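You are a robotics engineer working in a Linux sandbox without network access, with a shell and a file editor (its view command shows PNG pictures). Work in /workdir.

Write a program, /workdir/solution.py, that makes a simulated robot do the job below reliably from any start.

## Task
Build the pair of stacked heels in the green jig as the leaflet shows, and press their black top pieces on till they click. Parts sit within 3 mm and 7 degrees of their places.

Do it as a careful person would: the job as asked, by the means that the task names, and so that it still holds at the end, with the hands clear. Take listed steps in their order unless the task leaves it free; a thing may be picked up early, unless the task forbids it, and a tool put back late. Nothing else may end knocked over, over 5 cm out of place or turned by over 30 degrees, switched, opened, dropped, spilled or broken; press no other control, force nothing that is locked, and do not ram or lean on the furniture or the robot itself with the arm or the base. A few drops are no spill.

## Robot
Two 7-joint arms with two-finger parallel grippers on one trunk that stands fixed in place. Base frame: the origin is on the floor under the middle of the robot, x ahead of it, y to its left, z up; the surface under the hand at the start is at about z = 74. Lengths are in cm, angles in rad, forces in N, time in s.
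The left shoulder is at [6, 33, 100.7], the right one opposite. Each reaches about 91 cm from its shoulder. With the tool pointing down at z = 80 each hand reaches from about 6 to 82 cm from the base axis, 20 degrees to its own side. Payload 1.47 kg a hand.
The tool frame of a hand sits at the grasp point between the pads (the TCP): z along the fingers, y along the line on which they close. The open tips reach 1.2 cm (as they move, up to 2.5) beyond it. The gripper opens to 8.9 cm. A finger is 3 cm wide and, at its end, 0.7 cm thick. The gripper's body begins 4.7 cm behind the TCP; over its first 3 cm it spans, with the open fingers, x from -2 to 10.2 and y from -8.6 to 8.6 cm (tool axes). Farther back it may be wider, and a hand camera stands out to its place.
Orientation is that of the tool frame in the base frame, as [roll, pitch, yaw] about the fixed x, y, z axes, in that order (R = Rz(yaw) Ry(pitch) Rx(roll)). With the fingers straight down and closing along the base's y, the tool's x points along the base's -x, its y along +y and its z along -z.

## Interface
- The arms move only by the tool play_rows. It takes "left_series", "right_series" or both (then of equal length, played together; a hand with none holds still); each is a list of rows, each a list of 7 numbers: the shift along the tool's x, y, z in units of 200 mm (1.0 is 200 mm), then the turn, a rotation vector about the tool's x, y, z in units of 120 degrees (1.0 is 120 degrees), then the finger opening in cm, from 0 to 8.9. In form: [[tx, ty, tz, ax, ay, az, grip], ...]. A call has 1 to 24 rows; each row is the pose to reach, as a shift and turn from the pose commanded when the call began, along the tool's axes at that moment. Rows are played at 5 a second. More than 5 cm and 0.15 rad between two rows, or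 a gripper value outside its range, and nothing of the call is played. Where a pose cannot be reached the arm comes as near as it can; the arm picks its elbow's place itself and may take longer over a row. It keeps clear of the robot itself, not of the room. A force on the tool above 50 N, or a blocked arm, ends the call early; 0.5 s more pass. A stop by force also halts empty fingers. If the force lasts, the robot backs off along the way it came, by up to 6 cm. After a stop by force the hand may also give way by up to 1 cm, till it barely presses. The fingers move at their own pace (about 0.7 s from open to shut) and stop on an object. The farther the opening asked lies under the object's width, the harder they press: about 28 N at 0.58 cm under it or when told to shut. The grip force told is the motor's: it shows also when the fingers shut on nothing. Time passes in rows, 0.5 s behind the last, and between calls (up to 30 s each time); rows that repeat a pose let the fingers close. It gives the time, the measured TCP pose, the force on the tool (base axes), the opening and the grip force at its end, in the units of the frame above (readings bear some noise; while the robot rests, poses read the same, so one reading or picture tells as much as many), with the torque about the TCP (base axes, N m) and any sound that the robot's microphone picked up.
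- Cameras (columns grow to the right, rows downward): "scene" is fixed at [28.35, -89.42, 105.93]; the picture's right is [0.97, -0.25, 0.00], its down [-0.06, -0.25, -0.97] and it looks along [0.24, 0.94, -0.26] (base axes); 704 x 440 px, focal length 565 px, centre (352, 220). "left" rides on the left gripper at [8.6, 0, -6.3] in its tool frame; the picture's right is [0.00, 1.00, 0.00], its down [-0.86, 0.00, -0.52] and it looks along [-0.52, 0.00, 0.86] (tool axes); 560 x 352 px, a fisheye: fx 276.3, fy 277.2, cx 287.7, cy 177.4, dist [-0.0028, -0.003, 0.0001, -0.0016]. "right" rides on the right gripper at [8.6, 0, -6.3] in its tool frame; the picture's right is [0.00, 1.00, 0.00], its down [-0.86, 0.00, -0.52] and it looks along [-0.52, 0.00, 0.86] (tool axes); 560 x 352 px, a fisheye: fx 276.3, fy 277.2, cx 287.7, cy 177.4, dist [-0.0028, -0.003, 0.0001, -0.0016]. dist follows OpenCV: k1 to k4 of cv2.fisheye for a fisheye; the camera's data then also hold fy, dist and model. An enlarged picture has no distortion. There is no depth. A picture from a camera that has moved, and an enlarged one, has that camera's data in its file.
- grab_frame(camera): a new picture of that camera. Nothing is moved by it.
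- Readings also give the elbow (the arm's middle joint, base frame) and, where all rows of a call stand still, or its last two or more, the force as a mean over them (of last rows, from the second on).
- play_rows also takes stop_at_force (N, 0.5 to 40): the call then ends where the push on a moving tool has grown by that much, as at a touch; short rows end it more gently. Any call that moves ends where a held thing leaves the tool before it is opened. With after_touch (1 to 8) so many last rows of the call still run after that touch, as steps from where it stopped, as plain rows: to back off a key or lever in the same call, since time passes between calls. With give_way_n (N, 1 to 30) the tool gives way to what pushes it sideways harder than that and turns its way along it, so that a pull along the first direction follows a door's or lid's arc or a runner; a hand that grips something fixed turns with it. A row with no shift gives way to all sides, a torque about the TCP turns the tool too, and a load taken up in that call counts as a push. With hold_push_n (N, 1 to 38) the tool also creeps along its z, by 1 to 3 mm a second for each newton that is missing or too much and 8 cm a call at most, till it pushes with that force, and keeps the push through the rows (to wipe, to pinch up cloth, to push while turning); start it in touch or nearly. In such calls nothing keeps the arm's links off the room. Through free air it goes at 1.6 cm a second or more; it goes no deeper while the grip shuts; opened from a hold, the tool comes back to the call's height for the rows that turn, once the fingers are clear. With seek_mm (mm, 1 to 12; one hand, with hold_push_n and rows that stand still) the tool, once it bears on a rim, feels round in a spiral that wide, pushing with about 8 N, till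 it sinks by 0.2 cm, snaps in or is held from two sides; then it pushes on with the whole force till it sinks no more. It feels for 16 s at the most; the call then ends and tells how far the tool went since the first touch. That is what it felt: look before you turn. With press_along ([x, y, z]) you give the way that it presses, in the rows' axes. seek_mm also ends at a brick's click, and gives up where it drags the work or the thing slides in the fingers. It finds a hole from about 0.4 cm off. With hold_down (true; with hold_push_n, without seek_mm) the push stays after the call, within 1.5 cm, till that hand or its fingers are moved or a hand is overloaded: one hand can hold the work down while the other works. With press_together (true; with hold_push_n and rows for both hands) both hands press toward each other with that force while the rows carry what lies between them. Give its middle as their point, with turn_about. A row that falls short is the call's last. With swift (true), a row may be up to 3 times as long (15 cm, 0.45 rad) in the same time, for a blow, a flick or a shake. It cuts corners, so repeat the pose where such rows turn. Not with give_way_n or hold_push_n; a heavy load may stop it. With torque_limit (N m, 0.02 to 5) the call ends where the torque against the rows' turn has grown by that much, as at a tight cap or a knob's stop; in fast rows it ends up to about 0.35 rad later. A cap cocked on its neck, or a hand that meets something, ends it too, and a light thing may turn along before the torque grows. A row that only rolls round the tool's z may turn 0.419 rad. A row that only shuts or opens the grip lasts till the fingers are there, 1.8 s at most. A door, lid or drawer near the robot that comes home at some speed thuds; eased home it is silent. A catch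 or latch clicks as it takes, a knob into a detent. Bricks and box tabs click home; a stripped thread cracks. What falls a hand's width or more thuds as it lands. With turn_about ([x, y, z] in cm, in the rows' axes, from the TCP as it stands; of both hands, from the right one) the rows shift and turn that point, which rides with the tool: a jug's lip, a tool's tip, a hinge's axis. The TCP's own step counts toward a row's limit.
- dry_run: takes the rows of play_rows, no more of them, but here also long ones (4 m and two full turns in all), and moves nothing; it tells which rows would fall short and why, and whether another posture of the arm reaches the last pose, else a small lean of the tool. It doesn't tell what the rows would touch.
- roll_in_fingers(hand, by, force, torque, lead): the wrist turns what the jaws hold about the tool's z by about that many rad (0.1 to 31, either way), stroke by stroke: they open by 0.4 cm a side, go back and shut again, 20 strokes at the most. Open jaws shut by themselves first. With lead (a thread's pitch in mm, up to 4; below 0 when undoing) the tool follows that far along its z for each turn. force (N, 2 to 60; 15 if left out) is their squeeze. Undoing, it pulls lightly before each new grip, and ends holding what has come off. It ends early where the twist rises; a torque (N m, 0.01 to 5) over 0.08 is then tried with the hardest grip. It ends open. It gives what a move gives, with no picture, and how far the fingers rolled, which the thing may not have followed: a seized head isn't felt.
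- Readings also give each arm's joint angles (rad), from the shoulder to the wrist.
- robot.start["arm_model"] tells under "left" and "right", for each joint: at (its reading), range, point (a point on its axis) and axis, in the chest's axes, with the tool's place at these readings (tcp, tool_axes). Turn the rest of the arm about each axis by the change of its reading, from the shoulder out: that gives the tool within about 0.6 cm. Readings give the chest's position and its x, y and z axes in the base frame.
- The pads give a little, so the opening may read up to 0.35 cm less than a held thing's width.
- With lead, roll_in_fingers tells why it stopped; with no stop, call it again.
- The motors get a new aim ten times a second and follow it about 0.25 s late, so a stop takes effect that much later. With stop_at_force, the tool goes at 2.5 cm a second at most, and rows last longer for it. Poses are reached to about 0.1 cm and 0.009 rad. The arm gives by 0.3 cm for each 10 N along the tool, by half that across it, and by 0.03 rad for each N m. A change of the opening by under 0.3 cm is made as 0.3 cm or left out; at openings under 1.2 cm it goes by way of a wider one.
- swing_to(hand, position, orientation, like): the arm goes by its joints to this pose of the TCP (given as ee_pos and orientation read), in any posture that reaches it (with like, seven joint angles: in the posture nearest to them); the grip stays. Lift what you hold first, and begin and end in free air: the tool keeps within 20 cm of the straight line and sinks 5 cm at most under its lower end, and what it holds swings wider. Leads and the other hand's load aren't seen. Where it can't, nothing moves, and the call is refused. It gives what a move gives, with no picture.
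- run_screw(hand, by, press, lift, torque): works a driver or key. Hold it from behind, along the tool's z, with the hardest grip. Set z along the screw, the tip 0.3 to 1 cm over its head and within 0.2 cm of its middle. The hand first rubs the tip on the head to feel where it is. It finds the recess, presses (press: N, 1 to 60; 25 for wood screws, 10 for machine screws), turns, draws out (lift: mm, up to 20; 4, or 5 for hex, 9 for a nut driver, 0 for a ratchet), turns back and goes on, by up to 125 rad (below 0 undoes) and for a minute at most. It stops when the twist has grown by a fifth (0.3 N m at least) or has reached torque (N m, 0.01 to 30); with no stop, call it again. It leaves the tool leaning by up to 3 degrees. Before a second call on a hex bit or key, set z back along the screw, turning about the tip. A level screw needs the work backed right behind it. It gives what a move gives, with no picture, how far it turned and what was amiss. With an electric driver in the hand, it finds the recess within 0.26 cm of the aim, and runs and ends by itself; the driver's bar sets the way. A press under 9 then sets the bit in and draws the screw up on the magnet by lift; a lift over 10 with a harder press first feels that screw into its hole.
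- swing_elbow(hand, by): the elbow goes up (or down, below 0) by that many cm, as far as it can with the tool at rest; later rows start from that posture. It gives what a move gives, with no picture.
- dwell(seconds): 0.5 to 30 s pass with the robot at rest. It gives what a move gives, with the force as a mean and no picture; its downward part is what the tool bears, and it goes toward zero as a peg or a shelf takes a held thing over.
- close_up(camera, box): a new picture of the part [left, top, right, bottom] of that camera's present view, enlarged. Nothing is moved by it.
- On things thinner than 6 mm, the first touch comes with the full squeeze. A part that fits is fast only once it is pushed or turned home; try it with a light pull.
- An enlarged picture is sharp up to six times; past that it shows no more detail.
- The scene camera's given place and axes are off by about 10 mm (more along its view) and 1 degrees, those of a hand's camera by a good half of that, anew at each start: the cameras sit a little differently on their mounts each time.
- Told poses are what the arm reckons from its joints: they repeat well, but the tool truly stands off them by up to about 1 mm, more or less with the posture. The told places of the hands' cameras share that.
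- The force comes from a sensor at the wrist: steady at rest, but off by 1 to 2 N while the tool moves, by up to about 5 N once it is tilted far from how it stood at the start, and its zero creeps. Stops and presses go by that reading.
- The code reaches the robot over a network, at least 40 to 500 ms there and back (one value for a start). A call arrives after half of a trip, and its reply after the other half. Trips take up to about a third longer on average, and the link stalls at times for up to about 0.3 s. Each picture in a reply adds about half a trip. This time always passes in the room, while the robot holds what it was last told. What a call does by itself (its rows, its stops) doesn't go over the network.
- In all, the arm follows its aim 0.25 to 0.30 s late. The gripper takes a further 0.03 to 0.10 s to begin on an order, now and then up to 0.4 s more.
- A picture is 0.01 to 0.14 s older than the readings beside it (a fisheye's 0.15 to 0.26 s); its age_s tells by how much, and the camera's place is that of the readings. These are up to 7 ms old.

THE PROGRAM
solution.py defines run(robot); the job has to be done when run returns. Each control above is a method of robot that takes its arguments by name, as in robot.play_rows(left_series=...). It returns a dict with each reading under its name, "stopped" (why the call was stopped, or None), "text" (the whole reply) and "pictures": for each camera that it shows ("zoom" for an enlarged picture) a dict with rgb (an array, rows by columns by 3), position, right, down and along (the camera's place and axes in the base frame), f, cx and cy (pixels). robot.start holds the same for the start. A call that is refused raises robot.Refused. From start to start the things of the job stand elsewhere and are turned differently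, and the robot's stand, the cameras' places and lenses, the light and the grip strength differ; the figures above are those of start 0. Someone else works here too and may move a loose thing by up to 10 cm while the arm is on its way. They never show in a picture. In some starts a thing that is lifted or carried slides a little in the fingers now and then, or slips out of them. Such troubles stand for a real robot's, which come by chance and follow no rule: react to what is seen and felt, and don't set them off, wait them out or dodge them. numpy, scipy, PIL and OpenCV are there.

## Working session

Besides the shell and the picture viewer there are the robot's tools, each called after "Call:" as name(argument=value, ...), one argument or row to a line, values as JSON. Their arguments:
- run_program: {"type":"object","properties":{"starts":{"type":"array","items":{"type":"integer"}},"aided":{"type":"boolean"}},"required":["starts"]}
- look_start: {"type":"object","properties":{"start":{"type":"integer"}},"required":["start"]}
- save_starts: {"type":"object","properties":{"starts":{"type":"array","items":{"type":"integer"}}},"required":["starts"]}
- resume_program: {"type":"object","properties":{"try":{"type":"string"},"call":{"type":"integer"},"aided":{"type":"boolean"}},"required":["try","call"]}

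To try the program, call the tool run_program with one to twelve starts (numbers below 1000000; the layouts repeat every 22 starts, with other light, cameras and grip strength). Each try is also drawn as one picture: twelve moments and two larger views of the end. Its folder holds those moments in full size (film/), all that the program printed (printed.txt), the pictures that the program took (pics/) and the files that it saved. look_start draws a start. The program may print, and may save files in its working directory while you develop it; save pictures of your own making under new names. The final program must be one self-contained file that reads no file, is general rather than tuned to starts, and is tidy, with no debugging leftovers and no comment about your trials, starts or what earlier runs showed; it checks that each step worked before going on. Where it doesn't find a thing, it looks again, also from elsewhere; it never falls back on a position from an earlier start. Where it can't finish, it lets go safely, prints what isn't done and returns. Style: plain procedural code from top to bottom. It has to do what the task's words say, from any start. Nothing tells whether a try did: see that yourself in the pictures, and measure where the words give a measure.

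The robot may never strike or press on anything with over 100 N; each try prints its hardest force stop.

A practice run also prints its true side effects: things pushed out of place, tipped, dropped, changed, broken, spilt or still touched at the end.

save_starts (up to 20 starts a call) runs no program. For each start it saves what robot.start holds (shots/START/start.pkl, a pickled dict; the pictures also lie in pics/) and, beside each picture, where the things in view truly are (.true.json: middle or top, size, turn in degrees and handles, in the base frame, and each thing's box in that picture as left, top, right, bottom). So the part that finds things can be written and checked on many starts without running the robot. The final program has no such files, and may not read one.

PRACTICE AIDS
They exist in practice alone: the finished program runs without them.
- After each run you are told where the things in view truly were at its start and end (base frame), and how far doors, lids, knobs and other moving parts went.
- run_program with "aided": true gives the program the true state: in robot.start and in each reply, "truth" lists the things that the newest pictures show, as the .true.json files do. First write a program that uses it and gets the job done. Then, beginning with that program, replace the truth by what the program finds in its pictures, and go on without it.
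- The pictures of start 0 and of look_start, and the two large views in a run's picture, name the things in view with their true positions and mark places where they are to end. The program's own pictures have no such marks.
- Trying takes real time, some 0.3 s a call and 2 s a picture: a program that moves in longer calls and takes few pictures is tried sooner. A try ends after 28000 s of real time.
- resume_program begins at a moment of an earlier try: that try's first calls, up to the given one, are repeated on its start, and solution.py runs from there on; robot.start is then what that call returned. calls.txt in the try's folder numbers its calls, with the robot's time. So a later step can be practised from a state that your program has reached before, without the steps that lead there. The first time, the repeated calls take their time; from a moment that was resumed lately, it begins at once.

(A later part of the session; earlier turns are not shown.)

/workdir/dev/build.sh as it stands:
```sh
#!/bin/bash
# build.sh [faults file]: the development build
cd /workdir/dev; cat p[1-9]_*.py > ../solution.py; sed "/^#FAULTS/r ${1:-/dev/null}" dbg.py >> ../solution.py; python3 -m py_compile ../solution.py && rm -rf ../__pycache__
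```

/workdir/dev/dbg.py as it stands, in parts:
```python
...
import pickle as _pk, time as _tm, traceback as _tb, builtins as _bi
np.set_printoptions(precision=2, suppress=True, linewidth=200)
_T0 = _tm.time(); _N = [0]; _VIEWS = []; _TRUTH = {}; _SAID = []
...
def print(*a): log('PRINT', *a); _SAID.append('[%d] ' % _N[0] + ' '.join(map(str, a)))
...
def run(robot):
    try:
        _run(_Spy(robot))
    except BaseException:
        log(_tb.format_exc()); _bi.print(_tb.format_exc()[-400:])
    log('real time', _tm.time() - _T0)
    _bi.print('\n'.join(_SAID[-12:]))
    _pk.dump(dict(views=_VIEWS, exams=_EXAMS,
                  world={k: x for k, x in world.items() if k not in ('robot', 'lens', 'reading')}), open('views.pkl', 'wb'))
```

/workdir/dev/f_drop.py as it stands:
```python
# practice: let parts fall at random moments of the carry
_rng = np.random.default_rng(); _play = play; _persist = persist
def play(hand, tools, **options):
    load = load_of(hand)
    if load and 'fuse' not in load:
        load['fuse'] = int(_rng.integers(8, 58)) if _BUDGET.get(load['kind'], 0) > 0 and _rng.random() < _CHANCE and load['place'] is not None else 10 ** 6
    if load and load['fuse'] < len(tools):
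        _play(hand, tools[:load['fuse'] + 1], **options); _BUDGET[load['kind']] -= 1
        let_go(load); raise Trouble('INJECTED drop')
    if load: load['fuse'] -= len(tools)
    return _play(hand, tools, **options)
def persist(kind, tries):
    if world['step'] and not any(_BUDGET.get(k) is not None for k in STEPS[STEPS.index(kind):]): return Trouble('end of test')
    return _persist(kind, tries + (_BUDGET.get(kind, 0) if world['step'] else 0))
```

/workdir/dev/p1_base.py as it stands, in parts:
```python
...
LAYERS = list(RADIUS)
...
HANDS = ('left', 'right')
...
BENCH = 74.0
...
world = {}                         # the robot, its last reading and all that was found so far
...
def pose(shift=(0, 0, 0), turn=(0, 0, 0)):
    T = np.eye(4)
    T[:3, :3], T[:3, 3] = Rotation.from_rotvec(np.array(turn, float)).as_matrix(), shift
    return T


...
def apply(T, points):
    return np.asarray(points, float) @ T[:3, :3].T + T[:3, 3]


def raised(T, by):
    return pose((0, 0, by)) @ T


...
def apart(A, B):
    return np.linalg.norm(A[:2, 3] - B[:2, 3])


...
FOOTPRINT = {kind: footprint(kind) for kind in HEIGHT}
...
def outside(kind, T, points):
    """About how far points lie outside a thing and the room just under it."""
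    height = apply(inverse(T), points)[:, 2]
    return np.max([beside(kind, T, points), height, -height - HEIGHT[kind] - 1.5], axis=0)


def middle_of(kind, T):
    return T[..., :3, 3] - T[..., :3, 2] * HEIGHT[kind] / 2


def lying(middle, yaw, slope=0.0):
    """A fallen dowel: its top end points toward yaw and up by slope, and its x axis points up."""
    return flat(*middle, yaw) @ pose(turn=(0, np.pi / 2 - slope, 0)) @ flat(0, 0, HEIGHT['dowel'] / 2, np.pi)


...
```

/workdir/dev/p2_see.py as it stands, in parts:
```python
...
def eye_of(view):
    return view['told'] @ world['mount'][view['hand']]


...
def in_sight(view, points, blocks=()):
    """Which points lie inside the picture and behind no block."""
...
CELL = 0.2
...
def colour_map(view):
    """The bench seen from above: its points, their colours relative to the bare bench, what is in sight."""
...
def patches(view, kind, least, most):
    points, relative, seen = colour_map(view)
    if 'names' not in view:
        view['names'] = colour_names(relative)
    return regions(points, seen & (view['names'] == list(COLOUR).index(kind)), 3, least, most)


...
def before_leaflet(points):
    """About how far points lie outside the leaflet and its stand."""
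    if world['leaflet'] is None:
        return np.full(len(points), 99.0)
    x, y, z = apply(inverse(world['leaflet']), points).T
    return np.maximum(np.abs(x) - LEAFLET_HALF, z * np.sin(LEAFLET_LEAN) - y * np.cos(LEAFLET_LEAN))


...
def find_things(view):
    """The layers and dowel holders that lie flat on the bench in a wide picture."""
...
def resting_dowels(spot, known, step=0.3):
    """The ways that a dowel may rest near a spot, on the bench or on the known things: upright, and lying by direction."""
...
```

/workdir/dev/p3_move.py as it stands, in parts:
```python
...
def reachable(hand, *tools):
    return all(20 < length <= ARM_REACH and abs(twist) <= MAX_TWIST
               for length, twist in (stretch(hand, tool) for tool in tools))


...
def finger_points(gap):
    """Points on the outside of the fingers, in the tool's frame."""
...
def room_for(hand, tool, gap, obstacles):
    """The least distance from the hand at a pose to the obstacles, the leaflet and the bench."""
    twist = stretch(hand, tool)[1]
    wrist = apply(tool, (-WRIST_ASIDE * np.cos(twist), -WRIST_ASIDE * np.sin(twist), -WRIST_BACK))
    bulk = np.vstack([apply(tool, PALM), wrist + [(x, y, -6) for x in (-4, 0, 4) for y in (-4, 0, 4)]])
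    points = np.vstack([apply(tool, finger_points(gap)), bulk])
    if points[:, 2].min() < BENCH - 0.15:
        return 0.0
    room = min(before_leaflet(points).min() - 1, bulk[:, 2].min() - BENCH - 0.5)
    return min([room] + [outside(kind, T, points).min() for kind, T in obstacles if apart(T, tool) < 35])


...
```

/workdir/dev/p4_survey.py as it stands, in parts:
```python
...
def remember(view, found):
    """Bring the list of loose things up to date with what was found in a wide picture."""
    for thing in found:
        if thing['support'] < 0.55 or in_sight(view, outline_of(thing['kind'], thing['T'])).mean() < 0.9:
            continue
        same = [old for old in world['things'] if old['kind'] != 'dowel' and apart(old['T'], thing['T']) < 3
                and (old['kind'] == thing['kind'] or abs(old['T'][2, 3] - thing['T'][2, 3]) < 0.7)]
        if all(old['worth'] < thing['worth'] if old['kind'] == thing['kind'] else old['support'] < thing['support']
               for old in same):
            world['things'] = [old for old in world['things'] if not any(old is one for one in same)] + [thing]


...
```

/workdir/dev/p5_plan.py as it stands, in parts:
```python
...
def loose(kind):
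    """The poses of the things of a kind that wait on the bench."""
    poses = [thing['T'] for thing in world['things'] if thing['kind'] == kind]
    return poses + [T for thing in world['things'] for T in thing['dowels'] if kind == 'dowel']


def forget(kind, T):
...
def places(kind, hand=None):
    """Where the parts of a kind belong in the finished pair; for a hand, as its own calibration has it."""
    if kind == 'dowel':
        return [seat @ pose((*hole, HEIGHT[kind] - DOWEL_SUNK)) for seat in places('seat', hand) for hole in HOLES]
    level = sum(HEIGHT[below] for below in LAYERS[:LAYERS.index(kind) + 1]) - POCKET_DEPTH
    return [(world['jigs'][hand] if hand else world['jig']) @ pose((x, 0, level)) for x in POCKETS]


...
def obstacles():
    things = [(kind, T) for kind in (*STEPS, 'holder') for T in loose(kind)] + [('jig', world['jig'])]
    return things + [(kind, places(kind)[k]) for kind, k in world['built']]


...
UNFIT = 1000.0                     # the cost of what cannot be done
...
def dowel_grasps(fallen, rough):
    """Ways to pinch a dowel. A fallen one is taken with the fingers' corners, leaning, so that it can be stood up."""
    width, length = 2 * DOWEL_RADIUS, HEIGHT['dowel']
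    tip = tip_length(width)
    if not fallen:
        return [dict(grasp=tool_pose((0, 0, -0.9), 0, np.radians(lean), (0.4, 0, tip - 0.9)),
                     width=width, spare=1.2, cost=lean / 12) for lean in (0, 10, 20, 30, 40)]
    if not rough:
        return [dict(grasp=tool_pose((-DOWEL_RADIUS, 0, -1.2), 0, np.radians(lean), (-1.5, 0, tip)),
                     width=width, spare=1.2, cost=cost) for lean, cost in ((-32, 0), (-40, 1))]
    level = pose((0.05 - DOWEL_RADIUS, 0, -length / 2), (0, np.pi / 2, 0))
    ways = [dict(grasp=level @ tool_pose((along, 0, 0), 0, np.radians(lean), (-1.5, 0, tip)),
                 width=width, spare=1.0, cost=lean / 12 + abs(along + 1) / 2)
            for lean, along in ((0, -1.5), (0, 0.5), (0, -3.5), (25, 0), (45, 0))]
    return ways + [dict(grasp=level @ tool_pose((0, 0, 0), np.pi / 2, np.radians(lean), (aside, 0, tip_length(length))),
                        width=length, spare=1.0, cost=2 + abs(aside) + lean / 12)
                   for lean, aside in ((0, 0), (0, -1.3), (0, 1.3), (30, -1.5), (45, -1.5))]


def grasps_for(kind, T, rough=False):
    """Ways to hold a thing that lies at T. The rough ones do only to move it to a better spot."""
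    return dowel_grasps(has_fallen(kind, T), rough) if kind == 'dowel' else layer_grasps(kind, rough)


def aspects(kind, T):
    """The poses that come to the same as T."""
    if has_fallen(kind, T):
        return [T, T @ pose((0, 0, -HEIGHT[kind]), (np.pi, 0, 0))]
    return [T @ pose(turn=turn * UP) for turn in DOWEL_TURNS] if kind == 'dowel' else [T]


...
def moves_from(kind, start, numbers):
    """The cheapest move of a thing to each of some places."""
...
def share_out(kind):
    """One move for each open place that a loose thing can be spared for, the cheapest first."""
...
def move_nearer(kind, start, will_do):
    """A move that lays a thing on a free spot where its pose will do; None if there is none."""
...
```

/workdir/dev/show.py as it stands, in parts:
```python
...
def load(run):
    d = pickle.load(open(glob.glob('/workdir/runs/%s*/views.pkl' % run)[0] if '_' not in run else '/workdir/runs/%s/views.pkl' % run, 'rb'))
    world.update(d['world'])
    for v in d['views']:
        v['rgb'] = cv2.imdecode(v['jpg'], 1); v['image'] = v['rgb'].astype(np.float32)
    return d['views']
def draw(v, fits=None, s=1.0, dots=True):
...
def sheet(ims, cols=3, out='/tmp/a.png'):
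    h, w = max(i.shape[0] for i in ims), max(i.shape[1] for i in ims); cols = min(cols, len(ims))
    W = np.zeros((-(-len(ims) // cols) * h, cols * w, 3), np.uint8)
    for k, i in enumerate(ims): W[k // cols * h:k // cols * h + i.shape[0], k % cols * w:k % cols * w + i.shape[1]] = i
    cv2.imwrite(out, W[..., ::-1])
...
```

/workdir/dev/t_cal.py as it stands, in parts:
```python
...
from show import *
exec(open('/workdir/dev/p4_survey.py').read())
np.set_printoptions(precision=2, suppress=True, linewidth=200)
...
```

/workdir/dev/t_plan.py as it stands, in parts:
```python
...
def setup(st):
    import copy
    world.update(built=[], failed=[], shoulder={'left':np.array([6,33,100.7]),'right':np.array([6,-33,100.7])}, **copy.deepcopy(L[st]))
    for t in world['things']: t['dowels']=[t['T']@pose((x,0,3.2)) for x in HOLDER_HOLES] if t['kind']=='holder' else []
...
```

Call:
run_program(
  starts=[25,28,29,30],
  aided=true,
)

```text
start 25: the program ran to its end; ended at 414 s after 166 calls; force stops 0; side effects: none; picture: runs/017_start25/film.png
truly, at the start (base frame, cm): heel seat middle [41.4, -3.9, 74.7], turned -82.0 degrees; heel dowel middle [73.2, 10.7, 76.9], turned -64.0 degrees; heel dowel middle [75.4, 6.3, 76.9], turned -64.0 degrees; heel lift middle [42.7, -17.0, 74.5], turned 165.0 degrees; heel lift middle [50.8, -17.3, 74.5], turned -15.0 degrees; heel lift middle [74.1, -14.1, 74.5], turned -104.0 degrees; heel seat middle [73.0, -26.7, 74.7], turned 157.0 degrees; heel dowel middle [65.9, -35.3, 76.9], turned -82.0 degrees; heel dowel middle [66.6, -40.2, 76.9], turned -82.0 degrees; heel lift middle [48.1, -31.3, 74.5], turned 22.0 degrees; heel lift middle [57.0, -37.2, 74.5], turned -115.0 degrees; heel lift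 middle [67.7, -49.4, 74.5], turned 81.0 degrees; top piece middle [65.5, 24.3, 74.5], turned 12.0 degrees; top piece middle [34.8, -47.0, 74.5], turned -107.0 degrees; dowel holder middle [66.3, -37.7, 75.0], turned -82.0 degrees; dowel holder middle [74.3, 8.5, 75.0], turned -64.0 degrees
truly, at the end (base frame, cm): heel seat middle [61.2, -21.0, 75.7], turned -90.0 degrees; heel dowel middle [60.9, -8.0, 77.7], turned -90.0 degrees; heel dowel middle [59.9, -8.7, 76.9], turned 30.0 degrees; heel lift middle [42.7, -17.0, 74.5], turned 165.0 degrees; heel lift middle [50.8, -17.3, 74.5], turned -15.0 degrees; heel lift middle [74.1, -14.1, 74.5], turned -104.0 degrees; heel seat middle [61.3, -9.1, 75.7], turned -91.0 degrees; heel dowel middle [60.8, -22.1, 77.7], turned -17.0 degrees; heel dowel middle [60.8, -19.9, 77.7], turned -9.0 degrees; heel lift middle [48.1, -31.3, 74.5], turned 22.0 degrees; heel lift middle [57.0, -37.2, 74.5], turned -115.0 degrees; heel lift middle [67.7, -49.4, 74.5], turned 81.0 degrees; top piece middle [65.5, 24.3, 74.5], turned 12.0 degrees; top piece middle [34.8, -47.0, 74.5], turned -107.0 degrees; dowel holder middle [66.3, -37.7, 75.0], turned -82.0 degrees
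[165] Trouble: a dowel cannot be reached.
[165] Trouble: a dowel cannot be reached.
[165] Trouble: a dowel cannot be reached.
[165] Trouble: a dowel cannot be reached.
[165] Trouble: a dowel cannot be reached.
[165] Trouble: a dowel cannot be reached.
[165] Trouble: a dowel cannot be reached.
[165] Trouble: a dowel cannot be reached.
[165] Trouble: a dowel cannot be reached.
[165] Trouble: a dowel cannot be reached.
[165] Giving up: a dowel cannot be reached.
[166] Not placed: 1 dowel, 2 brown lift, 2 tan lift, 2 red lift, 2 top piece. Top pieces not pressed on: 2.

start 28: the program ran to its end; ended at 419 s after 168 calls; force stops 0; side effects: none; picture: runs/017_start28/film.png
truly, at the start (base frame, cm): heel seat middle [46.1, -9.9, 74.7], turned 49.0 degrees; heel dowel middle [74.8, 27.2, 76.9], turned -80.0 degrees; heel dowel middle [75.7, 22.3, 76.9], turned -80.0 degrees; heel lift middle [67.0, 43.0, 74.5], turned -26.0 degrees; heel lift middle [80.2, 11.0, 74.5], turned -39.0 degrees; heel lift middle [56.3, 22.7, 74.5], turned -166.0 degrees; heel seat middle [74.7, -39.4, 74.7], turned 54.0 degrees; heel dowel middle [76.8, -19.6, 76.9], turned -108.0 degrees; heel dowel middle [75.3, -24.4, 76.9], turned -108.0 degrees; heel lift middle [58.5, -37.8, 74.5], turned 61.0 degrees; heel lift middle [78.1, 1.8, 74.5], turned -147.0 degrees; heel lift middle [46.4, -29.8, 74.5], turned -75.0 degrees; top piece middle [65.4, 17.1, 74.5], turned -178.0 degrees; top piece middle [55.0, -28.7, 74.5], turned -10.0 degrees; dowel holder middle [75.2, 24.8, 75.0], turned -80.0 degrees
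truly, at the end (base frame, cm): heel seat middle [66.3, 1.1, 75.7], turned -90.0 degrees; heel dowel middle [65.9, 2.2, 77.7], turned -101.0 degrees; heel dowel middle [65.9, -9.9, 77.7], turned -92.0 degrees; heel lift middle [67.0, 43.0, 74.5], turned -26.0 degrees; heel lift middle [80.2, 11.0, 74.5], turned -39.0 degrees; heel lift middle [56.3, 22.7, 74.5], turned -166.0 degrees; heel seat middle [66.3, -11.0, 75.7], turned -90.0 degrees; heel dowel middle [65.9, 0.0, 77.7], turned -43.0 degrees; heel dowel middle [65.9, -12.1, 77.7], turned -85.0 degrees; heel lift middle [58.5, -37.8, 74.5], turned 61.0 degrees; heel lift middle [45.9, 0.2, 74.5], turned -140.0 degrees; heel lift middle [46.4, -29.8, 74.5], turned -75.0 degrees; top piece middle [65.4, 17.1, 74.5], turned -178.0 degrees; top piece middle [55.0, -28.7, 74.5], turned -10.0 degrees; dowel holder middle [75.2, 24.7, 75.0], turned -80.0 degrees; dowel holder middle [76.1, -22.0, 75.0], turned -108.0 degrees
[102] Trouble: INJECTED drop.
[118] Trouble: INJECTED drop.
[134] Trouble: INJECTED drop.
[167] Giving up: end of test.
[168] Not placed: 2 brown lift, 2 tan lift, 2 red lift, 2 top piece. Top pieces not pressed on: 2.

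start 29: the program ran to its end; ended at 491 s after 201 calls; force stops 0; side effects: none; picture: runs/017_start29/film.png
truly, at the start (base frame, cm): heel seat middle [73.7, -0.9, 74.7], turned -97.0 degrees; heel dowel middle [63.8, 12.3, 76.9], turned -80.0 degrees; heel dowel middle [64.7, 7.4, 76.9], turned -80.0 degrees; heel lift middle [53.9, 25.0, 74.5], turned 17.0 degrees; heel lift middle [45.3, 12.0, 74.5], turned 25.0 degrees; heel lift middle [47.9, -12.7, 74.5], turned 163.0 degrees; heel seat middle [59.8, -32.0, 74.7], turned 140.0 degrees; heel dowel middle [77.1, -22.2, 76.9], turned -93.0 degrees; heel dowel middle [76.8, -27.2, 76.9], turned -93.0 degrees; heel lift middle [53.5, -43.5, 74.5], turned -49.0 degrees; heel lift middle [44.4, -21.4, 74.5], turned 141.0 degrees; heel lift middle [74.4, -14.0, 74.5], turned 136.0 degrees; top piece middle [63.9, 33.0, 74.5], turned -165.0 degrees; top piece middle [60.7, -53.8, 74.5], turned -160.0 degrees; dowel holder middle [77.0, -24.7, 75.0], turned -93.0 degrees; dowel holder middle [64.2, 9.8, 75.0], turned -80.0 degrees
truly, at the end (base frame, cm): heel seat middle [61.3, -16.0, 75.7], turned -90.0 degrees; heel dowel middle [60.9, -2.9, 77.7], turned -90.0 degrees; heel dowel middle [60.9, -17.1, 77.7], turned 34.0 degrees; heel lift middle [53.9, 25.0, 74.5], turned 17.0 degrees; heel lift middle [45.3, 12.0, 74.5], turned 25.0 degrees; heel lift middle [47.9, -12.7, 74.5], turned 163.0 degrees; heel seat middle [61.3, -4.0, 75.7], turned -91.0 degrees; heel dowel middle [60.9, -5.1, 77.7], turned -170.0 degrees; heel dowel middle [60.9, -14.9, 77.7], turned -73.0 degrees; heel lift middle [53.5, -43.5, 74.5], turned -49.0 degrees; heel lift middle [44.4, -21.4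, 74.5], turned 141.0 degrees; heel lift middle [74.4, -14.0, 74.5], turned 136.0 degrees; top piece middle [63.9, 33.0, 74.5], turned -165.0 degrees; top piece middle [60.7, -53.8, 74.5], turned -160.0 degrees; dowel holder middle [77.0, -24.7, 75.0], turned -93.0 degrees
solution.py:1620: UserWarning: Gimbal lock detected. Setting third angle to zero since it is not possible to uniquely determine all angles.
  if after: after(r, _LAST[n:], state, *a, **k)
solution.py:1617: UserWarning: Gimbal lock detected. Setting third angle to zero since it is not possible to uniquely determine all angles.
  n = len(_LAST); state = before(*a, **k) if before else None; r = 'EXC'
[89] Trouble: INJECTED drop.
[107] Trouble: INJECTED drop.
[122] Trouble: INJECTED drop.
[140] Trouble: INJECTED drop.
[152] Trouble: INJECTED drop.
[167] Trouble: INJECTED drop.
[195] Trouble: INJECTED drop.
[199] Giving up: end of test.
[201] Not placed: 2 brown lift, 2 tan lift, 2 red lift, 2 top piece. Top pieces not pressed on: 2.

start 30: the program ran to its end; ended at 448 s after 172 calls; force stops 0; side effects: none; picture: runs/017_start30/film.png
truly, at the start (base frame, cm): heel seat middle [47.4, -18.0, 74.7], turned 39.0 degrees; heel dowel middle [65.3, 21.6, 76.9], turned -72.0 degrees; heel dowel middle [66.9, 16.8, 76.9], turned -72.0 degrees; heel lift middle [44.8, 6.4, 74.5], turned 100.0 degrees; heel lift middle [67.7, 8.1, 74.5], turned -160.0 degrees; heel lift middle [43.8, -8.3, 74.5], turned -33.0 degrees; heel seat middle [54.9, -7.8, 74.7], turned 15.0 degrees; heel dowel middle [63.8, -32.7, 76.9], turned -64.0 degrees; heel dowel middle [66.0, -37.2, 76.9], turned -64.0 degrees; heel lift middle [53.7, -32.4, 74.5], turned -81.0 degrees; heel lift middle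 [85.3, -16.8, 74.5], turned 117.0 degrees; heel lift middle [73.8, -47.8, 74.5], turned 12.0 degrees; top piece middle [62.2, 33.9, 74.5], turned 126.0 degrees; top piece middle [91.7, -33.9, 74.5], turned 141.0 degrees; dowel holder middle [64.9, -34.9, 75.0], turned -64.0 degrees; dowel holder middle [66.1, 19.2, 75.0], turned -72.0 degrees
truly, at the end (base frame, cm): heel seat middle [66.3, -15.9, 75.7], turned -91.0 degrees; heel dowel middle [65.8, -2.9, 77.7], turned -90.0 degrees; heel dowel middle [65.9, -5.1, 77.7], turned -8.0 degrees; heel lift middle [44.8, 6.4, 74.5], turned 100.0 degrees; heel lift middle [67.7, 8.1, 74.5], turned -160.0 degrees; heel lift middle [43.8, -8.3, 74.5], turned -33.0 degrees; heel seat middle [66.3, -4.0, 75.7], turned -90.0 degrees; heel dowel middle [65.9, -14.8, 77.7], turned -46.0 degrees; heel dowel middle [65.9, -17.0, 77.7], turned -12.0 degrees; heel lift middle [53.7, -32.4, 74.5], turned -81.0 degrees; heel lift middle [36.9, 0.1, 74.5], turned -133.0 degrees; heel lift middle [73.8, -47.8, 74.5], turned 12.0 degrees; top piece middle [62.2, 33.9, 74.5], turned 126.0 degrees; top piece middle [54.9, 12.2, 74.5], turned -174.0 degrees; dowel holder middle [64.9, -34.9, 75.0], turned -64.0 degrees; dowel holder middle [66.1, 19.2, 75.0], turned -72.0 degrees
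[152] Trouble: INJECTED drop.
[167] Trouble: INJECTED drop.
[171] Giving up: end of test.
[172] Not placed: 2 brown lift, 2 tan lift, 2 red lift, 2 top piece. Top pieces not pressed on: 2.
```

```bash
cd /workdir; for s in 25 28 29 30; do echo == $s; grep -h "examine\|spots\|look for\|PRINT\|sits.*dowel\|===== dowel .* None" runs/017_start$s/log.txt | uniq | grep -v INJECTED | cut -c1-210 | head -42; done
```

```text
== 25
[48 107] ===== look for brown [55.  0. 74.]
[51 126] spots [[42.8, -16.3]] TRUTH 
[55 137] examine [ 42.78 -16.32] 0.80 0.80 0.80 0.80 (42.76 -17.06 75.00 | 0.0 0.0 164.9) [ 42.76 -17.06  74.5 ] lift[42.7, -17.0, 74.5] y165.0 t0
[96 235] ===== look for dowel [ 65.73 -14.53  86.76]
[98 238] spots [[66.5, -14.0]] TRUTH seat[61.2, -21.0, 75.7] y-90.0 t0 lift[74.1, -14.1, 74.5] y-104.0 t0 seat[61.2, -9.0, 75.7] y-90.0 t0 dowe[66.1, -14.4, 77.8] y-48.0 t0
[102 247] examine [ 66.45 -13.99] 0.82 0.37 0.36 0.35 0.27 (66.14 -14.33 80.11 | -0.1 0.3 -0.0) [ 66.13 -14.33  77.81] dowe[66.1, -14.4, 77.8] y-48.0 t0
[112 276] ===== look for dowel [ 60.45 -20.11  86.34]
[114 280] spots [] TRUTH seat[61.2, -21.0, 75.7] y-90.0 t0 lift[50.8, -17.3, 74.5] y-15.0 t0 seat[61.2, -9.0, 75.7] y-90.0 t0 dowe[60.8, -19.9, 77.7] y-9.0 t0
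[116 284] sits False dowel 0.26 (60.85 -10.09 79.93 | -0.4 1.0 -90.0) 
[118 287] sits True dowel 0.87 (60.82 -19.85 79.93 | 0.5 -0.2 -90.0) dowe[60.8, -19.9, 77.7] y-9.0 t0
[132 320] sits True dowel 0.88 (60.92 -7.98 79.97 | 0.5 -0.5 -90.4) dowe[60.9, -8.0, 77.7] y-90.0 t0
[143 349] ===== look for dowel [ 60.6  -22.53  82.19]
[145 353] spots [] TRUTH seat[61.2, -21.0, 75.7] y-90.0 t0 lift[50.8, -17.3, 74.5] y-15.0 t0 seat[61.3, -9.1, 75.7] y-91.0 t0 dowe[60.8, -22.1, 77.7] y-17.0 t0 dowe[60.8, -19.9, 77.7] y-9.0 t0
[147 358] sits True dowel 0.85 (60.81 -22.07 79.94 | 0.6 0.1 -90.0) dowe[60.8, -22.1, 77.7] y-17.0 t0
[157 381] ===== look for dowel [ 60.49 -11.02  82.92]
[159 385] spots [] TRUTH seat[61.2, -21.0, 75.7] y-90.0 t0 dowe[60.9, -8.0, 77.7] y-90.0 t0 dowe[59.9, -8.7, 76.9] y30.0 t90 lift[50.8, -17.3, 74.5] y-15.0 t0 lift[74.1, -14.1, 74.5] y-104.0 t0 seat[61.3, -9.1,
[161 390] sits False dowel 0.30 (60.91 -10.17 79.92 | 0.6 -1.4 -90.0) 
[165 397] examine [61.3  -9.04] 0.70 0.66 0.47 0.43 0.43 (58.71 -6.63 76.86 | 1.9 -89.6 -61.2) [59.88 -8.61 76.85] dowe[59.9, -8.7, 76.9] y30.0 t90 dowe[60.9, -8.0, 77.7] y-90.0 t0
[165 397] PRINT Trouble: a dowel cannot be reached.
[165 397] PRINT Giving up: a dowel cannot be reached.
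[166 414] PRINT Not placed: 1 dowel, 2 brown lift, 2 tan lift, 2 red lift, 2 top piece. Top pieces not pressed on: 2.
== 28
[102 263] ===== look for dowel [65.49  2.34 82.19]
[104 266] spots [] TRUTH seat[66.3, 1.1, 75.7] y-90.0 t0 dowe[65.9, 2.2, 77.7] y-101.0 t0 seat[66.3, -11.0, 75.7] y-90.0 t0
[106 270] sits True dowel 0.86 (65.83 2.16 80.00 | 0.3 -0.2 -90.0) dowe[65.9, 2.2, 77.7] y-101.0 t0
[118 299] ===== look for dowel [ 65.59 -12.32  82.09]
[121 302] spots [] TRUTH seat[66.3, 1.1, 75.7] y-90.0 t0 seat[66.3, -11.0, 75.7] y-90.0 t0 dowe[76.8, -19.6, 76.9] y-108.0 t0 dowe[65.8, -12.1, 77.7] y-84.0 t0
[123 306] sits False dowel 0.32 (66.05 -10.04 79.85 | -0.2 1.1 -90.2) 
[125 307] sits True dowel 0.85 (65.84 -12.19 79.92 | 0.1 0.4 -90.2) dowe[65.8, -12.1, 77.7] y-84.0 t0
[134 330] ===== look for dowel [63.71 -5.23 86.78]
[136 335] spots [[64.2, -4.6]] TRUTH seat[66.3, 1.1, 75.7] y-90.0 t0 dowe[65.9, 2.2, 77.7] y-101.0 t0 dowe[63.9, -4.8, 77.8] y-2.0 t0 seat[66.3, -11.0, 75.7] y-90.0 t0 dowe[65.8, -12.1, 77.7] y-84.0 t0
[140 345] examine [64.24 -4.59] 0.83 0.34 0.33 0.32 0.31 (63.90 -4.86 80.17 | 0.1 0.3 0.0) [63.89 -4.85 77.87] dowe[63.9, -4.8, 77.8] y-2.0 t0
[154 386] sits True dowel 0.86 (66.00 -9.99 79.97 | 0.3 -0.5 -90.2) dowe[65.9, -9.9, 77.7] y-92.0 t0
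[167 414] sits True dowel 0.86 (65.94 -0.17 79.91 | 0.2 0.4 -90.2) dowe[65.9, 0.0, 77.7] y-43.0 t0
[167 414] PRINT Giving up: end of test.
[168 419] PRINT Not placed: 2 brown lift, 2 tan lift, 2 red lift, 2 top piece. Top pieces not pressed on: 2.
== 29
[89 211] ===== look for dowel [60.59 -2.78 81.38]
[92 214] spots [] TRUTH seat[61.3, -16.0, 75.7] y-90.0 t0 dowe[60.9, -2.9, 77.7] y-90.0 t0 dowe[64.6, 7.3, 76.9] y-79.0 t0 seat[61.3, -4.0, 75.7] y-91.0 t0
[94 218] sits True dowel 0.86 (60.85 -2.93 79.97 | 0.3 -0.3 -89.9) dowe[60.9, -2.9, 77.7] y-90.0 t0
[107 250] ===== look for dowel [ 60.53 -15.03  85.92]
[109 253] spots [] TRUTH seat[61.3, -16.0, 75.7] y-90.0 t0 dowe[60.9, -2.9, 77.7] y-90.0 t0 lift[47.9, -12.7, 74.5] y163.0 t0 seat[61.3, -4.0, 75.7] y-91.0 t0 dowe[60.9, -14.9, 77.7] y-73.0 t0 lift[74.4, -14.0,
[111 258] sits False dowel 0.39 (60.99 -5.28 79.92 | -0.5 1.0 -90.0) 
[113 260] sits True dowel 0.85 (60.92 -15.03 79.86 | 0.1 0.4 -90.0) dowe[60.9, -14.9, 77.7] y-73.0 t0
[122 282] ===== look for dowel [62.48  1.63 86.83]
[125 285] spots [[63.1, 1.5]] TRUTH dowe[60.9, -2.9, 77.7] y-90.0 t0 dowe[62.8, 1.5, 77.8] y-42.0 t0 seat[61.3, -4.0, 75.7] y-91.0 t0
[129 295] examine [63.07  1.52] 0.85 0.42 0.40 0.32 0.30 (62.77 1.47 80.12 | 0.2 0.2 0.0) [62.76  1.48 77.82] dowe[62.8, 1.5, 77.8] y-42.0 t0
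[140 331] ===== look for dowel [ 60.8  -17.42  86.77]
[142 335] spots [] TRUTH seat[61.3, -16.0, 75.7] y-90.0 t0 dowe[60.9, -17.1, 77.7] y34.0 t0 lift[47.9, -12.7, 74.5] y163.0 t0 seat[61.3, -4.0, 75.7] y-91.0 t0 dowe[60.9, -14.9, 77.7] y-73.0 t0
[144 339] sits True dowel 0.86 (60.86 -17.19 79.90 | 0.2 0.5 -90.0) dowe[60.9, -17.1, 77.7] y34.0 t0
[152 355] ===== look for dowel [ 67.57 -16.59  86.69]
[155 358] spots [[68.3, -15.8]] TRUTH seat[61.3, -16.0, 75.7] y-90.0 t0 dowe[60.9, -17.1, 77.7] y34.0 t0 dowe[68.0, -16.0, 76.3] y-65.0 t0 dowe[60.9, -14.9, 77.7] y-73.0 t0 lift[74.4, -14.0, 74.5] y136.0 t0
[159 367] examine [ 68.26 -15.84] 0.78 0.40 0.35 0.34 0.34 (68.02 -16.06 78.60 | 0.0 0.0 -0.0) [ 68.02 -16.06  76.3 ] dowe[68.0, -16.0, 76.3] y-65.0 t0
[167 393] ===== look for dowel [ 65.06 -14.54  86.77]
[169 396] spots [[69.6, -13.6]] TRUTH seat[61.3, -16.0, 75.7] y-90.0 t0 dowe[60.9, -2.9, 77.7] y-90.0 t0 dowe[60.9, -17.1, 77.7] y34.0 t0 seat[61.3, -4.0, 75.7] y-91.0 t0 dowe[68.9, -13.7, 74.4] y-81.0 t90 dowe
[173 405] examine [ 69.61 -13.55] 0.70 0.69 0.63 0.43 0.37 (71.19 -13.44 74.40 | -170.7 -90.0 0.0) [ 68.92 -13.81  74.4 ] dowe[68.9, -13.7, 74.4] y-81.0 t90
[173 405] ===== dowel right None 0.8 (66.65 -14.19 74.40 | 9.3 -90.0 0.0) (44.23 -1.46 74.40 | 39.5 -90.0 0.0) (2.13 0.00 -2.30 | 180.0 90.0 0.0)
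[195 475] ===== look for dowel [62.54 -6.69 86.2 ]
[197 479] spots [] TRUTH seat[61.3, -16.0, 75.7] y-90.0 t0 dowe[60.9, -2.9, 77.7] y-90.0 t0 dowe[60.9, -17.1, 77.7] y34.0 t0 seat[61.3, -4.0, 75.7] y-91.0 t0 dowe[60.9, -5.1, 77.7] y-170.0 t180 dowe[60.9, -14.9
[199 484] sits True dowel 0.85 (60.87 -5.24 79.92 | -0.1 0.4 -90.0) dowe[60.9, -5.1, 77.7] y-170.0 t180
[199 484] PRINT Giving up: end of test.
[201 491] PRINT Not placed: 2 brown lift, 2 tan lift, 2 red lift, 2 top piece. Top pieces not pressed on: 2.
== 30
[47 106] ===== look for brown [55.  0. 74.]
[50 126] spots [[45.0, 6.4]] TRUTH lift[44.8, 6.4, 74.5] y100.0 t0 lift[43.8, -8.3, 74.5] y-33.0 t0 seat[54.9, -7.8, 74.7] y15.0 t0
[54 136] examine [44.98  6.37] 0.74 0.74 0.72 0.72 (44.85 6.43 75.00 | 0.0 0.0 99.6) [44.85  6.43 74.5 ] lift[44.8, 6.4, 74.5] y100.0 t0
[125 332] sits True dowel 0.86 (65.93 -14.77 79.96 | 0.5 0.4 -90.0) dowe[65.9, -14.8, 77.7] y-46.0 t0
[141 369] sits True dowel 0.87 (65.88 -2.81 79.97 | 0.6 -0.2 -89.9) dowe[65.8, -2.9, 77.7] y-90.0 t0
[152 396] ===== look for dowel [ 65.73 -17.2   84.88]
[154 400] spots [] TRUTH seat[66.3, -15.9, 75.7] y-91.0 t0 seat[66.3, -4.0, 75.7] y-90.0 t0 dowe[65.9, -14.8, 77.7] y-46.0 t0 dowe[65.9, -17.0, 77.7] y-12.0 t0
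[156 405] sits True dowel 0.88 (65.90 -16.99 79.98 | 0.6 0.3 -90.0) dowe[65.9, -17.0, 77.7] y-12.0 t0
[167 434] ===== look for dowel [65.63 -5.4  82.24]
[169 438] spots [] TRUTH seat[66.3, -15.9, 75.7] y-91.0 t0 dowe[65.8, -2.9, 77.7] y-90.0 t0 dowe[65.9, -5.1, 77.7] y-8.0 t0 lift[67.7, 8.1, 74.5] y-160.0 t0 seat[66.3, -4.0, 75.7] y-90.0 t0 dowe[65.9, -14.8, 77
[171 443] sits True dowel 0.86 (65.91 -5.01 79.95 | 0.4 -0.4 -89.9) dowe[65.9, -5.1, 77.7] y-8.0 t0
[171 443] PRINT Giving up: end of test.
[172 448] PRINT Not placed: 2 brown lift, 2 tan lift, 2 red lift, 2 top piece. Top pieces not pressed on: 2.
```

```bash
cd /workdir/dev; cat > ed.py <<'E'
def sub(f, a, b):
    s=open(f).read(); assert s.count(a)==1, (f, a, s.count(a)); open(f,'w').write(s.replace(a,b))
def cut(f, start, end, new):
    s=open(f).read(); i=s.index(start); j=s.index(end, i) if end else len(s); open(f,'w').write(s[:i]+new+s[j:])
E
python3 - <<'E'
from ed import *
sub('p3_move.py','''    """The least distance from the hand at a pose to the obstacles, the leaflet and the bench."""''','''    """The least distance from the hand at a pose to the obstacles and the leaflet. The fingers may graze what is under them."""''')
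sub('p3_move.py','''    points = np.vstack([apply(tool, finger_points(gap)), bulk])
    if points[:, 2].min() < BENCH - 0.15:''','''    points = np.vstack([apply(raised(tool, 0.3), finger_points(gap)), bulk])
    if points[:, 2].min() < BENCH + 0.15:''')
sub('p5_plan.py','''width=width, spare=1.0, cost=lean / 12 + abs(along + 1) / 2)
            for lean, along in ((0, -1.5), (0, 0.5), (0, -3.5), (25, 0), (45, 0))]''','''width=width, spare=1.0, cost=lean / 12 + abs(along + 1) / 2)
            for lean, along in ((0, -1.5), (0, 0.3), (0, -3.3), (0, 1.3), (0, -4.3), (25, 0), (45, 0), (25, 1.5), (45, 1.5))]''')
sub('dbg.py',"np.set_printoptions(","import warnings; warnings.filterwarnings('ignore', 'Gimbal')\nnp.set_printoptions(")
E
cat > t_dowel.py <<'E'
import sys; sys.path.insert(0,'dev')
from t_plan import *
from collections import Counter
C=Counter()
for st in map(int,sys.argv[1:]):
    setup(st); t0=time.time(); rng=np.random.default_rng(st)
    for kind in LAYERS:
        for m in share_out(kind):
            if m['cost']>=UNFIT: forget(kind,m['start'])
    world['things']=[t for t in world['things'] if t['kind']!='seat']
    world['built']=[('seat',0),('seat',1),('dowel',0),('dowel',2),('dowel',3)]; res=''; O=obstacles(); bad=[]
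    hs=loose('holder')
    while len(res)<24:
        mode=len(res)%3
        if mode<2:
            a=hs[rng.integers(2)][:3,3]; b=places('seat')[rng.integers(2)][:3,3]; p=b+(a-b)*rng.uniform(0,1)*mode+np.r_[rng.normal(0,3+2*mode,2),0]
            F=resting_dowels(p,O); T=F[rng.integers(1,21)][684]
            if abs(T[2,2])>0.5: continue
        else:
            k,X=O[rng.integers(len(O))] if rng.random()<0.5 else ('jig',world['jig'])
            if k=='dowel' or apart(X,world['jig'])>28: continue
            rim,nor=FOOTPRINT[k]; i=rng.integers(len(rim)); q=apply(X,np.r_[rim[i]+0.45*nor[i],0]); n=X[:3,:2]@nor[i]
            q[2]=74.4+1.5*(k=='seat'); T=lying(q,np.arctan2(n[1],n[0])+np.pi/2)
        P=apply(T,[(0,0,-z) for z in np.linspace(0,4.6,12)])
        if min(outside(k,X,P).min() for k,X in O)<0.3 or before_leaflet(P).min()<1: continue
        if moves_from('dowel',T,[1])[0]['cost']<UNFIT: res+='d'
        elif move_nearer('dowel',T,lambda g: moves_from('dowel',g,[1])[0]['cost']<UNFIT): res+='n'
        else: res+='X'; bad.append((mode,(middle_of('dowel',T)-world['jig'][:3,3]).round(1).tolist(),round(np.degrees(np.arctan2(T[1,2],T[0,2]))),round(T[2,2],1)))
        C[mode,res[-1]]+=1
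    print(st,'%.0fs'%(time.time()-t0),res,bad,flush=True)
print(sorted(C.items()))
E
cd ..; (python3 dev/t_dowel.py 0 1 2 3 4 5 > /tmp/o1 &  python3 dev/t_dowel.py 6 7 8 9 10 11 > /tmp/o2; wait); cat /tmp/o1 /tmp/o2 | sed 's/np.float64//g'
```

```text
0 6s ddnddndnnddnddndnnddnndn []
1 7s nnnndnddnnXnnnnndnndndnn [(1, [5.6, -14.1, -1.0], 144, (0.0))]
2 5s nnXdXnddnndndnXdnndnnddn [(2, [5.9, 9.1, -1.0], 90, (0.0)), (1, [-6.8, -4.0, -1.0], 72, (0.0)), (2, [5.8, -11.2, -1.0], 90, (0.0))]
3 7s ndnndnddnndndnnddXddnnnn [(2, [-5.8, -1.4, -1.0], -90, (0.0))]
4 7s ddnnnnndnnnnnnnndnddndXn [(1, [17.4, 21.1, 1.0], 99, (0.0))]
5 5s ndXnnnddndnXddXdnXndnddn [(2, [5.9, -10.5, -1.0], 90, (0.0)), (2, [5.9, -7.7, -1.0], 90, (0.0)), (2, [5.9, -8.4, -1.0], 90, (0.0)), (2, [5.9, -7.7, -1.0], 90, (0.0))]
[((0, 'd'), 27), ((0, 'n'), 21), ((1, 'X'), 3), ((1, 'd'), 28), ((1, 'n'), 17), ((2, 'X'), 7), ((2, 'n'), 41)]
6 5s ddnddnnnnnnndnnddnndXndX [(2, [5.8, 3.5, -1.0], 90, (0.0)), (2, [4.2, -12.9, -1.0], 0, (0.0))]
7 6s ndnddnndnddnddnnnnddndnn []
8 6s ndnnnnndndnXddnddXnnnddn [(2, [5.9, 8.4, -1.0], 90, (0.0)), (2, [5.9, 7.0, -1.0], 90, (0.0))]
9 5s dnnndnddnddnddnddnddnndn []
10 8s ndnndnnnnnnndnnndnnnndnn []
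11 6s ndnndndnnndndnnndnddnddn []
[((0, 'd'), 25), ((0, 'n'), 23), ((1, 'd'), 32), ((1, 'n'), 16), ((2, 'X'), 4), ((2, 'n'), 44)]
```

```bash
cd /workdir; cat > /tmp/d.py <<'E'
import sys; sys.path.insert(0,'dev')
from t_plan import *
np.set_printoptions(precision=2, suppress=True)
for st,d,yaw in ((5,(5.9,-7.7),90),(3,(-5.8,-1.4),-90),(2,(-6.8,-4),72),(8,(5.9,7),90)):
    setup(st); world['things']=[t for t in world['things'] if t['kind']!='seat']
    world['built']=[('seat',0),('seat',1),('dowel',0),('dowel',2),('dowel',3)]; O=obstacles()
    T=lying((*(world['jig'][:2,3]+d),74.4),np.radians(yaw)); print(st,middle_of('dowel',T),[(k,round(outside(k,X,apply(T,[(0,0,-z) for z in (0,2.3,4.6)])).min(),1)) for k,X in O if apart(X,T)<11])
    for way in grasps_for('dowel',T,True)[-5:]:
        print('  ',[(h[0],int(reachable(h,A@way['grasp'])),round(room_for(h,A@way['grasp'],way['width']+1,O),2)) for h in HANDS for A in aspects('dowel',T)])
E
python3 /tmp/d.py | sed 's/np.float64//g'
```

```text
5 [67.07 -7.69 74.4 ] [('dowel', (3.2)), ('holder', (1.1)), ('jig', (0.5)), ('seat', (3.0)), ('dowel', (5.8)), ('dowel', (5.8))]
   [('l', 0, (-0.94)), ('l', 0, (-0.94)), ('r', 1, (-0.94)), ('r', 1, (-0.94))]
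   [('l', 0, (-1.49)), ('l', 0, (-0.94)), ('r', 1, (-1.49)), ('r', 1, (-0.94))]
   [('l', 0, (-0.94)), ('l', 0, (-1.49)), ('r', 1, (-0.94)), ('r', 1, (-1.49))]
   [('l', 1, (-0.39)), ('l', 0, (-0.21)), ('r', 1, (-0.39)), ('r', 0, (-0.21))]
   [('l', 1, (-0.07)), ('l', 0, (0.04)), ('r', 1, (-0.07)), ('r', 0, (0.04))]
3 [ 55.5  -15.83  74.4 ] [('tan', (2.2)), ('jig', (0.4)), ('seat', (3.0)), ('dowel', (5.1)), ('dowel', (5.9))]
   [('l', 1, (-0.94)), ('l', 1, (-0.94)), ('r', 1, (-0.94)), ('r', 1, (-0.94))]
   [('l', 1, (-0.36)), ('l', 1, (-0.94)), ('r', 1, (-0.36)), ('r', 1, (-0.94))]
   [('l', 1, (-0.94)), ('l', 1, (-0.36)), ('r', 1, (-0.94)), ('r', 1, (-0.36))]
   [('l', 0, (0.16)), ('l', 1, (-0.21)), ('r', 1, (0.16)), ('r', 1, (-0.21))]
   [('l', 0, (-0.13)), ('l', 1, (-0.03)), ('r', 1, (-0.13)), ('r', 1, (-0.03))]
2 [ 59.42 -13.63  74.4 ] [('red', (7.1)), ('jig', (0.7)), ('seat', (5.4)), ('seat', (3.3)), ('dowel', (9.9)), ('dowel', (5.9)), ('dowel', (6.6))]
   [('l', 1, (-0.94)), ('l', 1, (-0.94)), ('r', 1, (-0.94)), ('r', 1, (-0.94))]
   [('l', 0, (-0.94)), ('l', 1, (0.13)), ('r', 1, (-0.94)), ('r', 1, (0.13))]
   [('l', 1, (0.13)), ('l', 0, (-0.94)), ('r', 1, (0.13)), ('r', 1, (-0.94))]
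   [('l', 1, (-0.23)), ('l', 0, (0.07)), ('r', 1, (-0.23)), ('r', 1, (0.07))]
   [('l', 1, (-0.08)), ('l', 0, (-0.07)), ('r', 1, (-0.08)), ('r', 0, (-0.07))]
8 [72.12 -2.68 74.4 ] [('tan', (6.8)), ('seat', (3.0)), ('dowel', (5.7))]
   [('l', 0, (-0.94)), ('l', 0, (-0.94)), ('r', 0, (-0.94)), ('r', 0, (-0.94))]
   [('l', 0, (0.23)), ('l', 0, (-0.94)), ('r', 0, (0.23)), ('r', 1, (-0.94))]
   [('l', 0, (-0.94)), ('l', 0, (0.23)), ('r', 1, (-0.94)), ('r', 0, (0.23))]
   [('l', 1, (0.16)), ('l', 0, (-0.21)), ('r', 1, (0.16)), ('r', 0, (-0.21))]
   [('l', 1, (-0.07)), ('l', 0, (0.01)), ('r', 1, (-0.07)), ('r', 0, (0.01))]
```

```bash
cd /workdir; python3 - <<'E'
import sys; sys.path.insert(0,'dev')
from ed import *
sub('dev/p5_plan.py',"((0, 0), (0, -1.3), (0, 1.3), (30, -1.5), (45, -1.5))]","((0, 0), (0, -1.3), (0, 1.3), (12, -1.5), (28, -1.5), (45, -1.5))]")
from show import *
np.set_printoptions(precision=2, suppress=True, linewidth=200)
ims=[]
for run,p in (('017_start25',(42.7,-17)),('017_start30',(44.8,6.4))):
    V=[v for v in load(run) if v.get('model')=='fisheye' and v['n']<30]
    for v in V:
        if in_sight(v,np.array([[*p,75]])).all():
            F=[(t['kind'],round(t['support'],2)) for t in find_things(v) if apart(t['T'],pose((*p,0)))<3]
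            pts,rel,seen=colour_map(v); i,j=np.round((np.array(p)+(1.5,0)-pts[0,0,:2])/CELL).astype(int)
            print(run,v['n'],F,rel[i-3:i+3,j-3:j+3].mean((0,1)),[(round(len(q)*.04,1)) for q in patches(v,'brown',2,200) if np.linalg.norm(q.mean(0)[:2]-p)<5], np.hypot(*(eye_of(v)[:2,3]-p)).round())
            if np.hypot(*(eye_of(v)[:2,3]-p))<15: ims.append(draw(v,[],1.0))
sheet(ims[:4],2)
E
```

```text
017_start25 8 [] [-0.62  0.1  -0.14] [4.5] 28.0
017_start25 10 [('brown', np.float64(0.8))] [-0.58  0.14 -0.06] [13.2] 39.0
017_start25 16 [('brown', np.float64(0.53))] [-0.65  0.19 -0.05] [24.8] 23.0
017_start25 18 [('brown', np.float64(0.53))] [-0.83  0.18 -0.04] [26.0] 5.0
017_start30 6 [] [-0.27  0.07 -0.14] [4.2] 33.0
017_start30 8 [('brown', np.float64(0.52))] [-0.49  0.18 -0.01] [26.8] 5.0
017_start30 10 [('brown', np.float64(0.75))] [-0.54  0.2   0.01] [27.3] 27.0
017_start30 15 [] [nan nan nan] [13.1] 46.0
017_start30 17 [('brown', np.float64(0.51))] [-0.52  0.17 -0.01] [28.8] 18.0<stdin>:13: RuntimeWarning: Mean of empty slice.
numpy/_core/_methods.py:136: RuntimeWarning: invalid value encountered in divide
  ret = um.true_divide(
```

View /tmp/a.png

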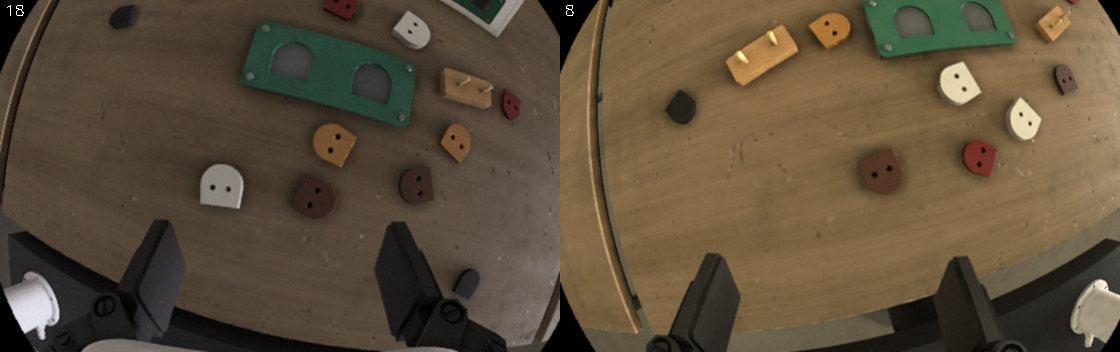

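```bash
cd /workdir/dev; python3 - <<'E'
from ed import *
sub('p4_survey.py',"thing['support'] < 0.55 or","thing['support'] < 0.48 or")
sub('dbg.py',"_bi.print('\\n'.join(_SAID[-12:]))","_bi.print('\\n'.join([x for x in _SAID if 'INJECTED' not in x][-7:]), '| injected', sum('INJECTED' in x for x in _SAID))")
E
(echo "_BUDGET = dict(seat=3, dowel=3, brown=3, tan=3, red=3, top=3); _CHANCE = 0.75"; sed 's/integers(8, 58)/integers(6, 50)/' f_drop.py) > f_all.py; ./build.sh f_all.py
```

```text
(no output)
```

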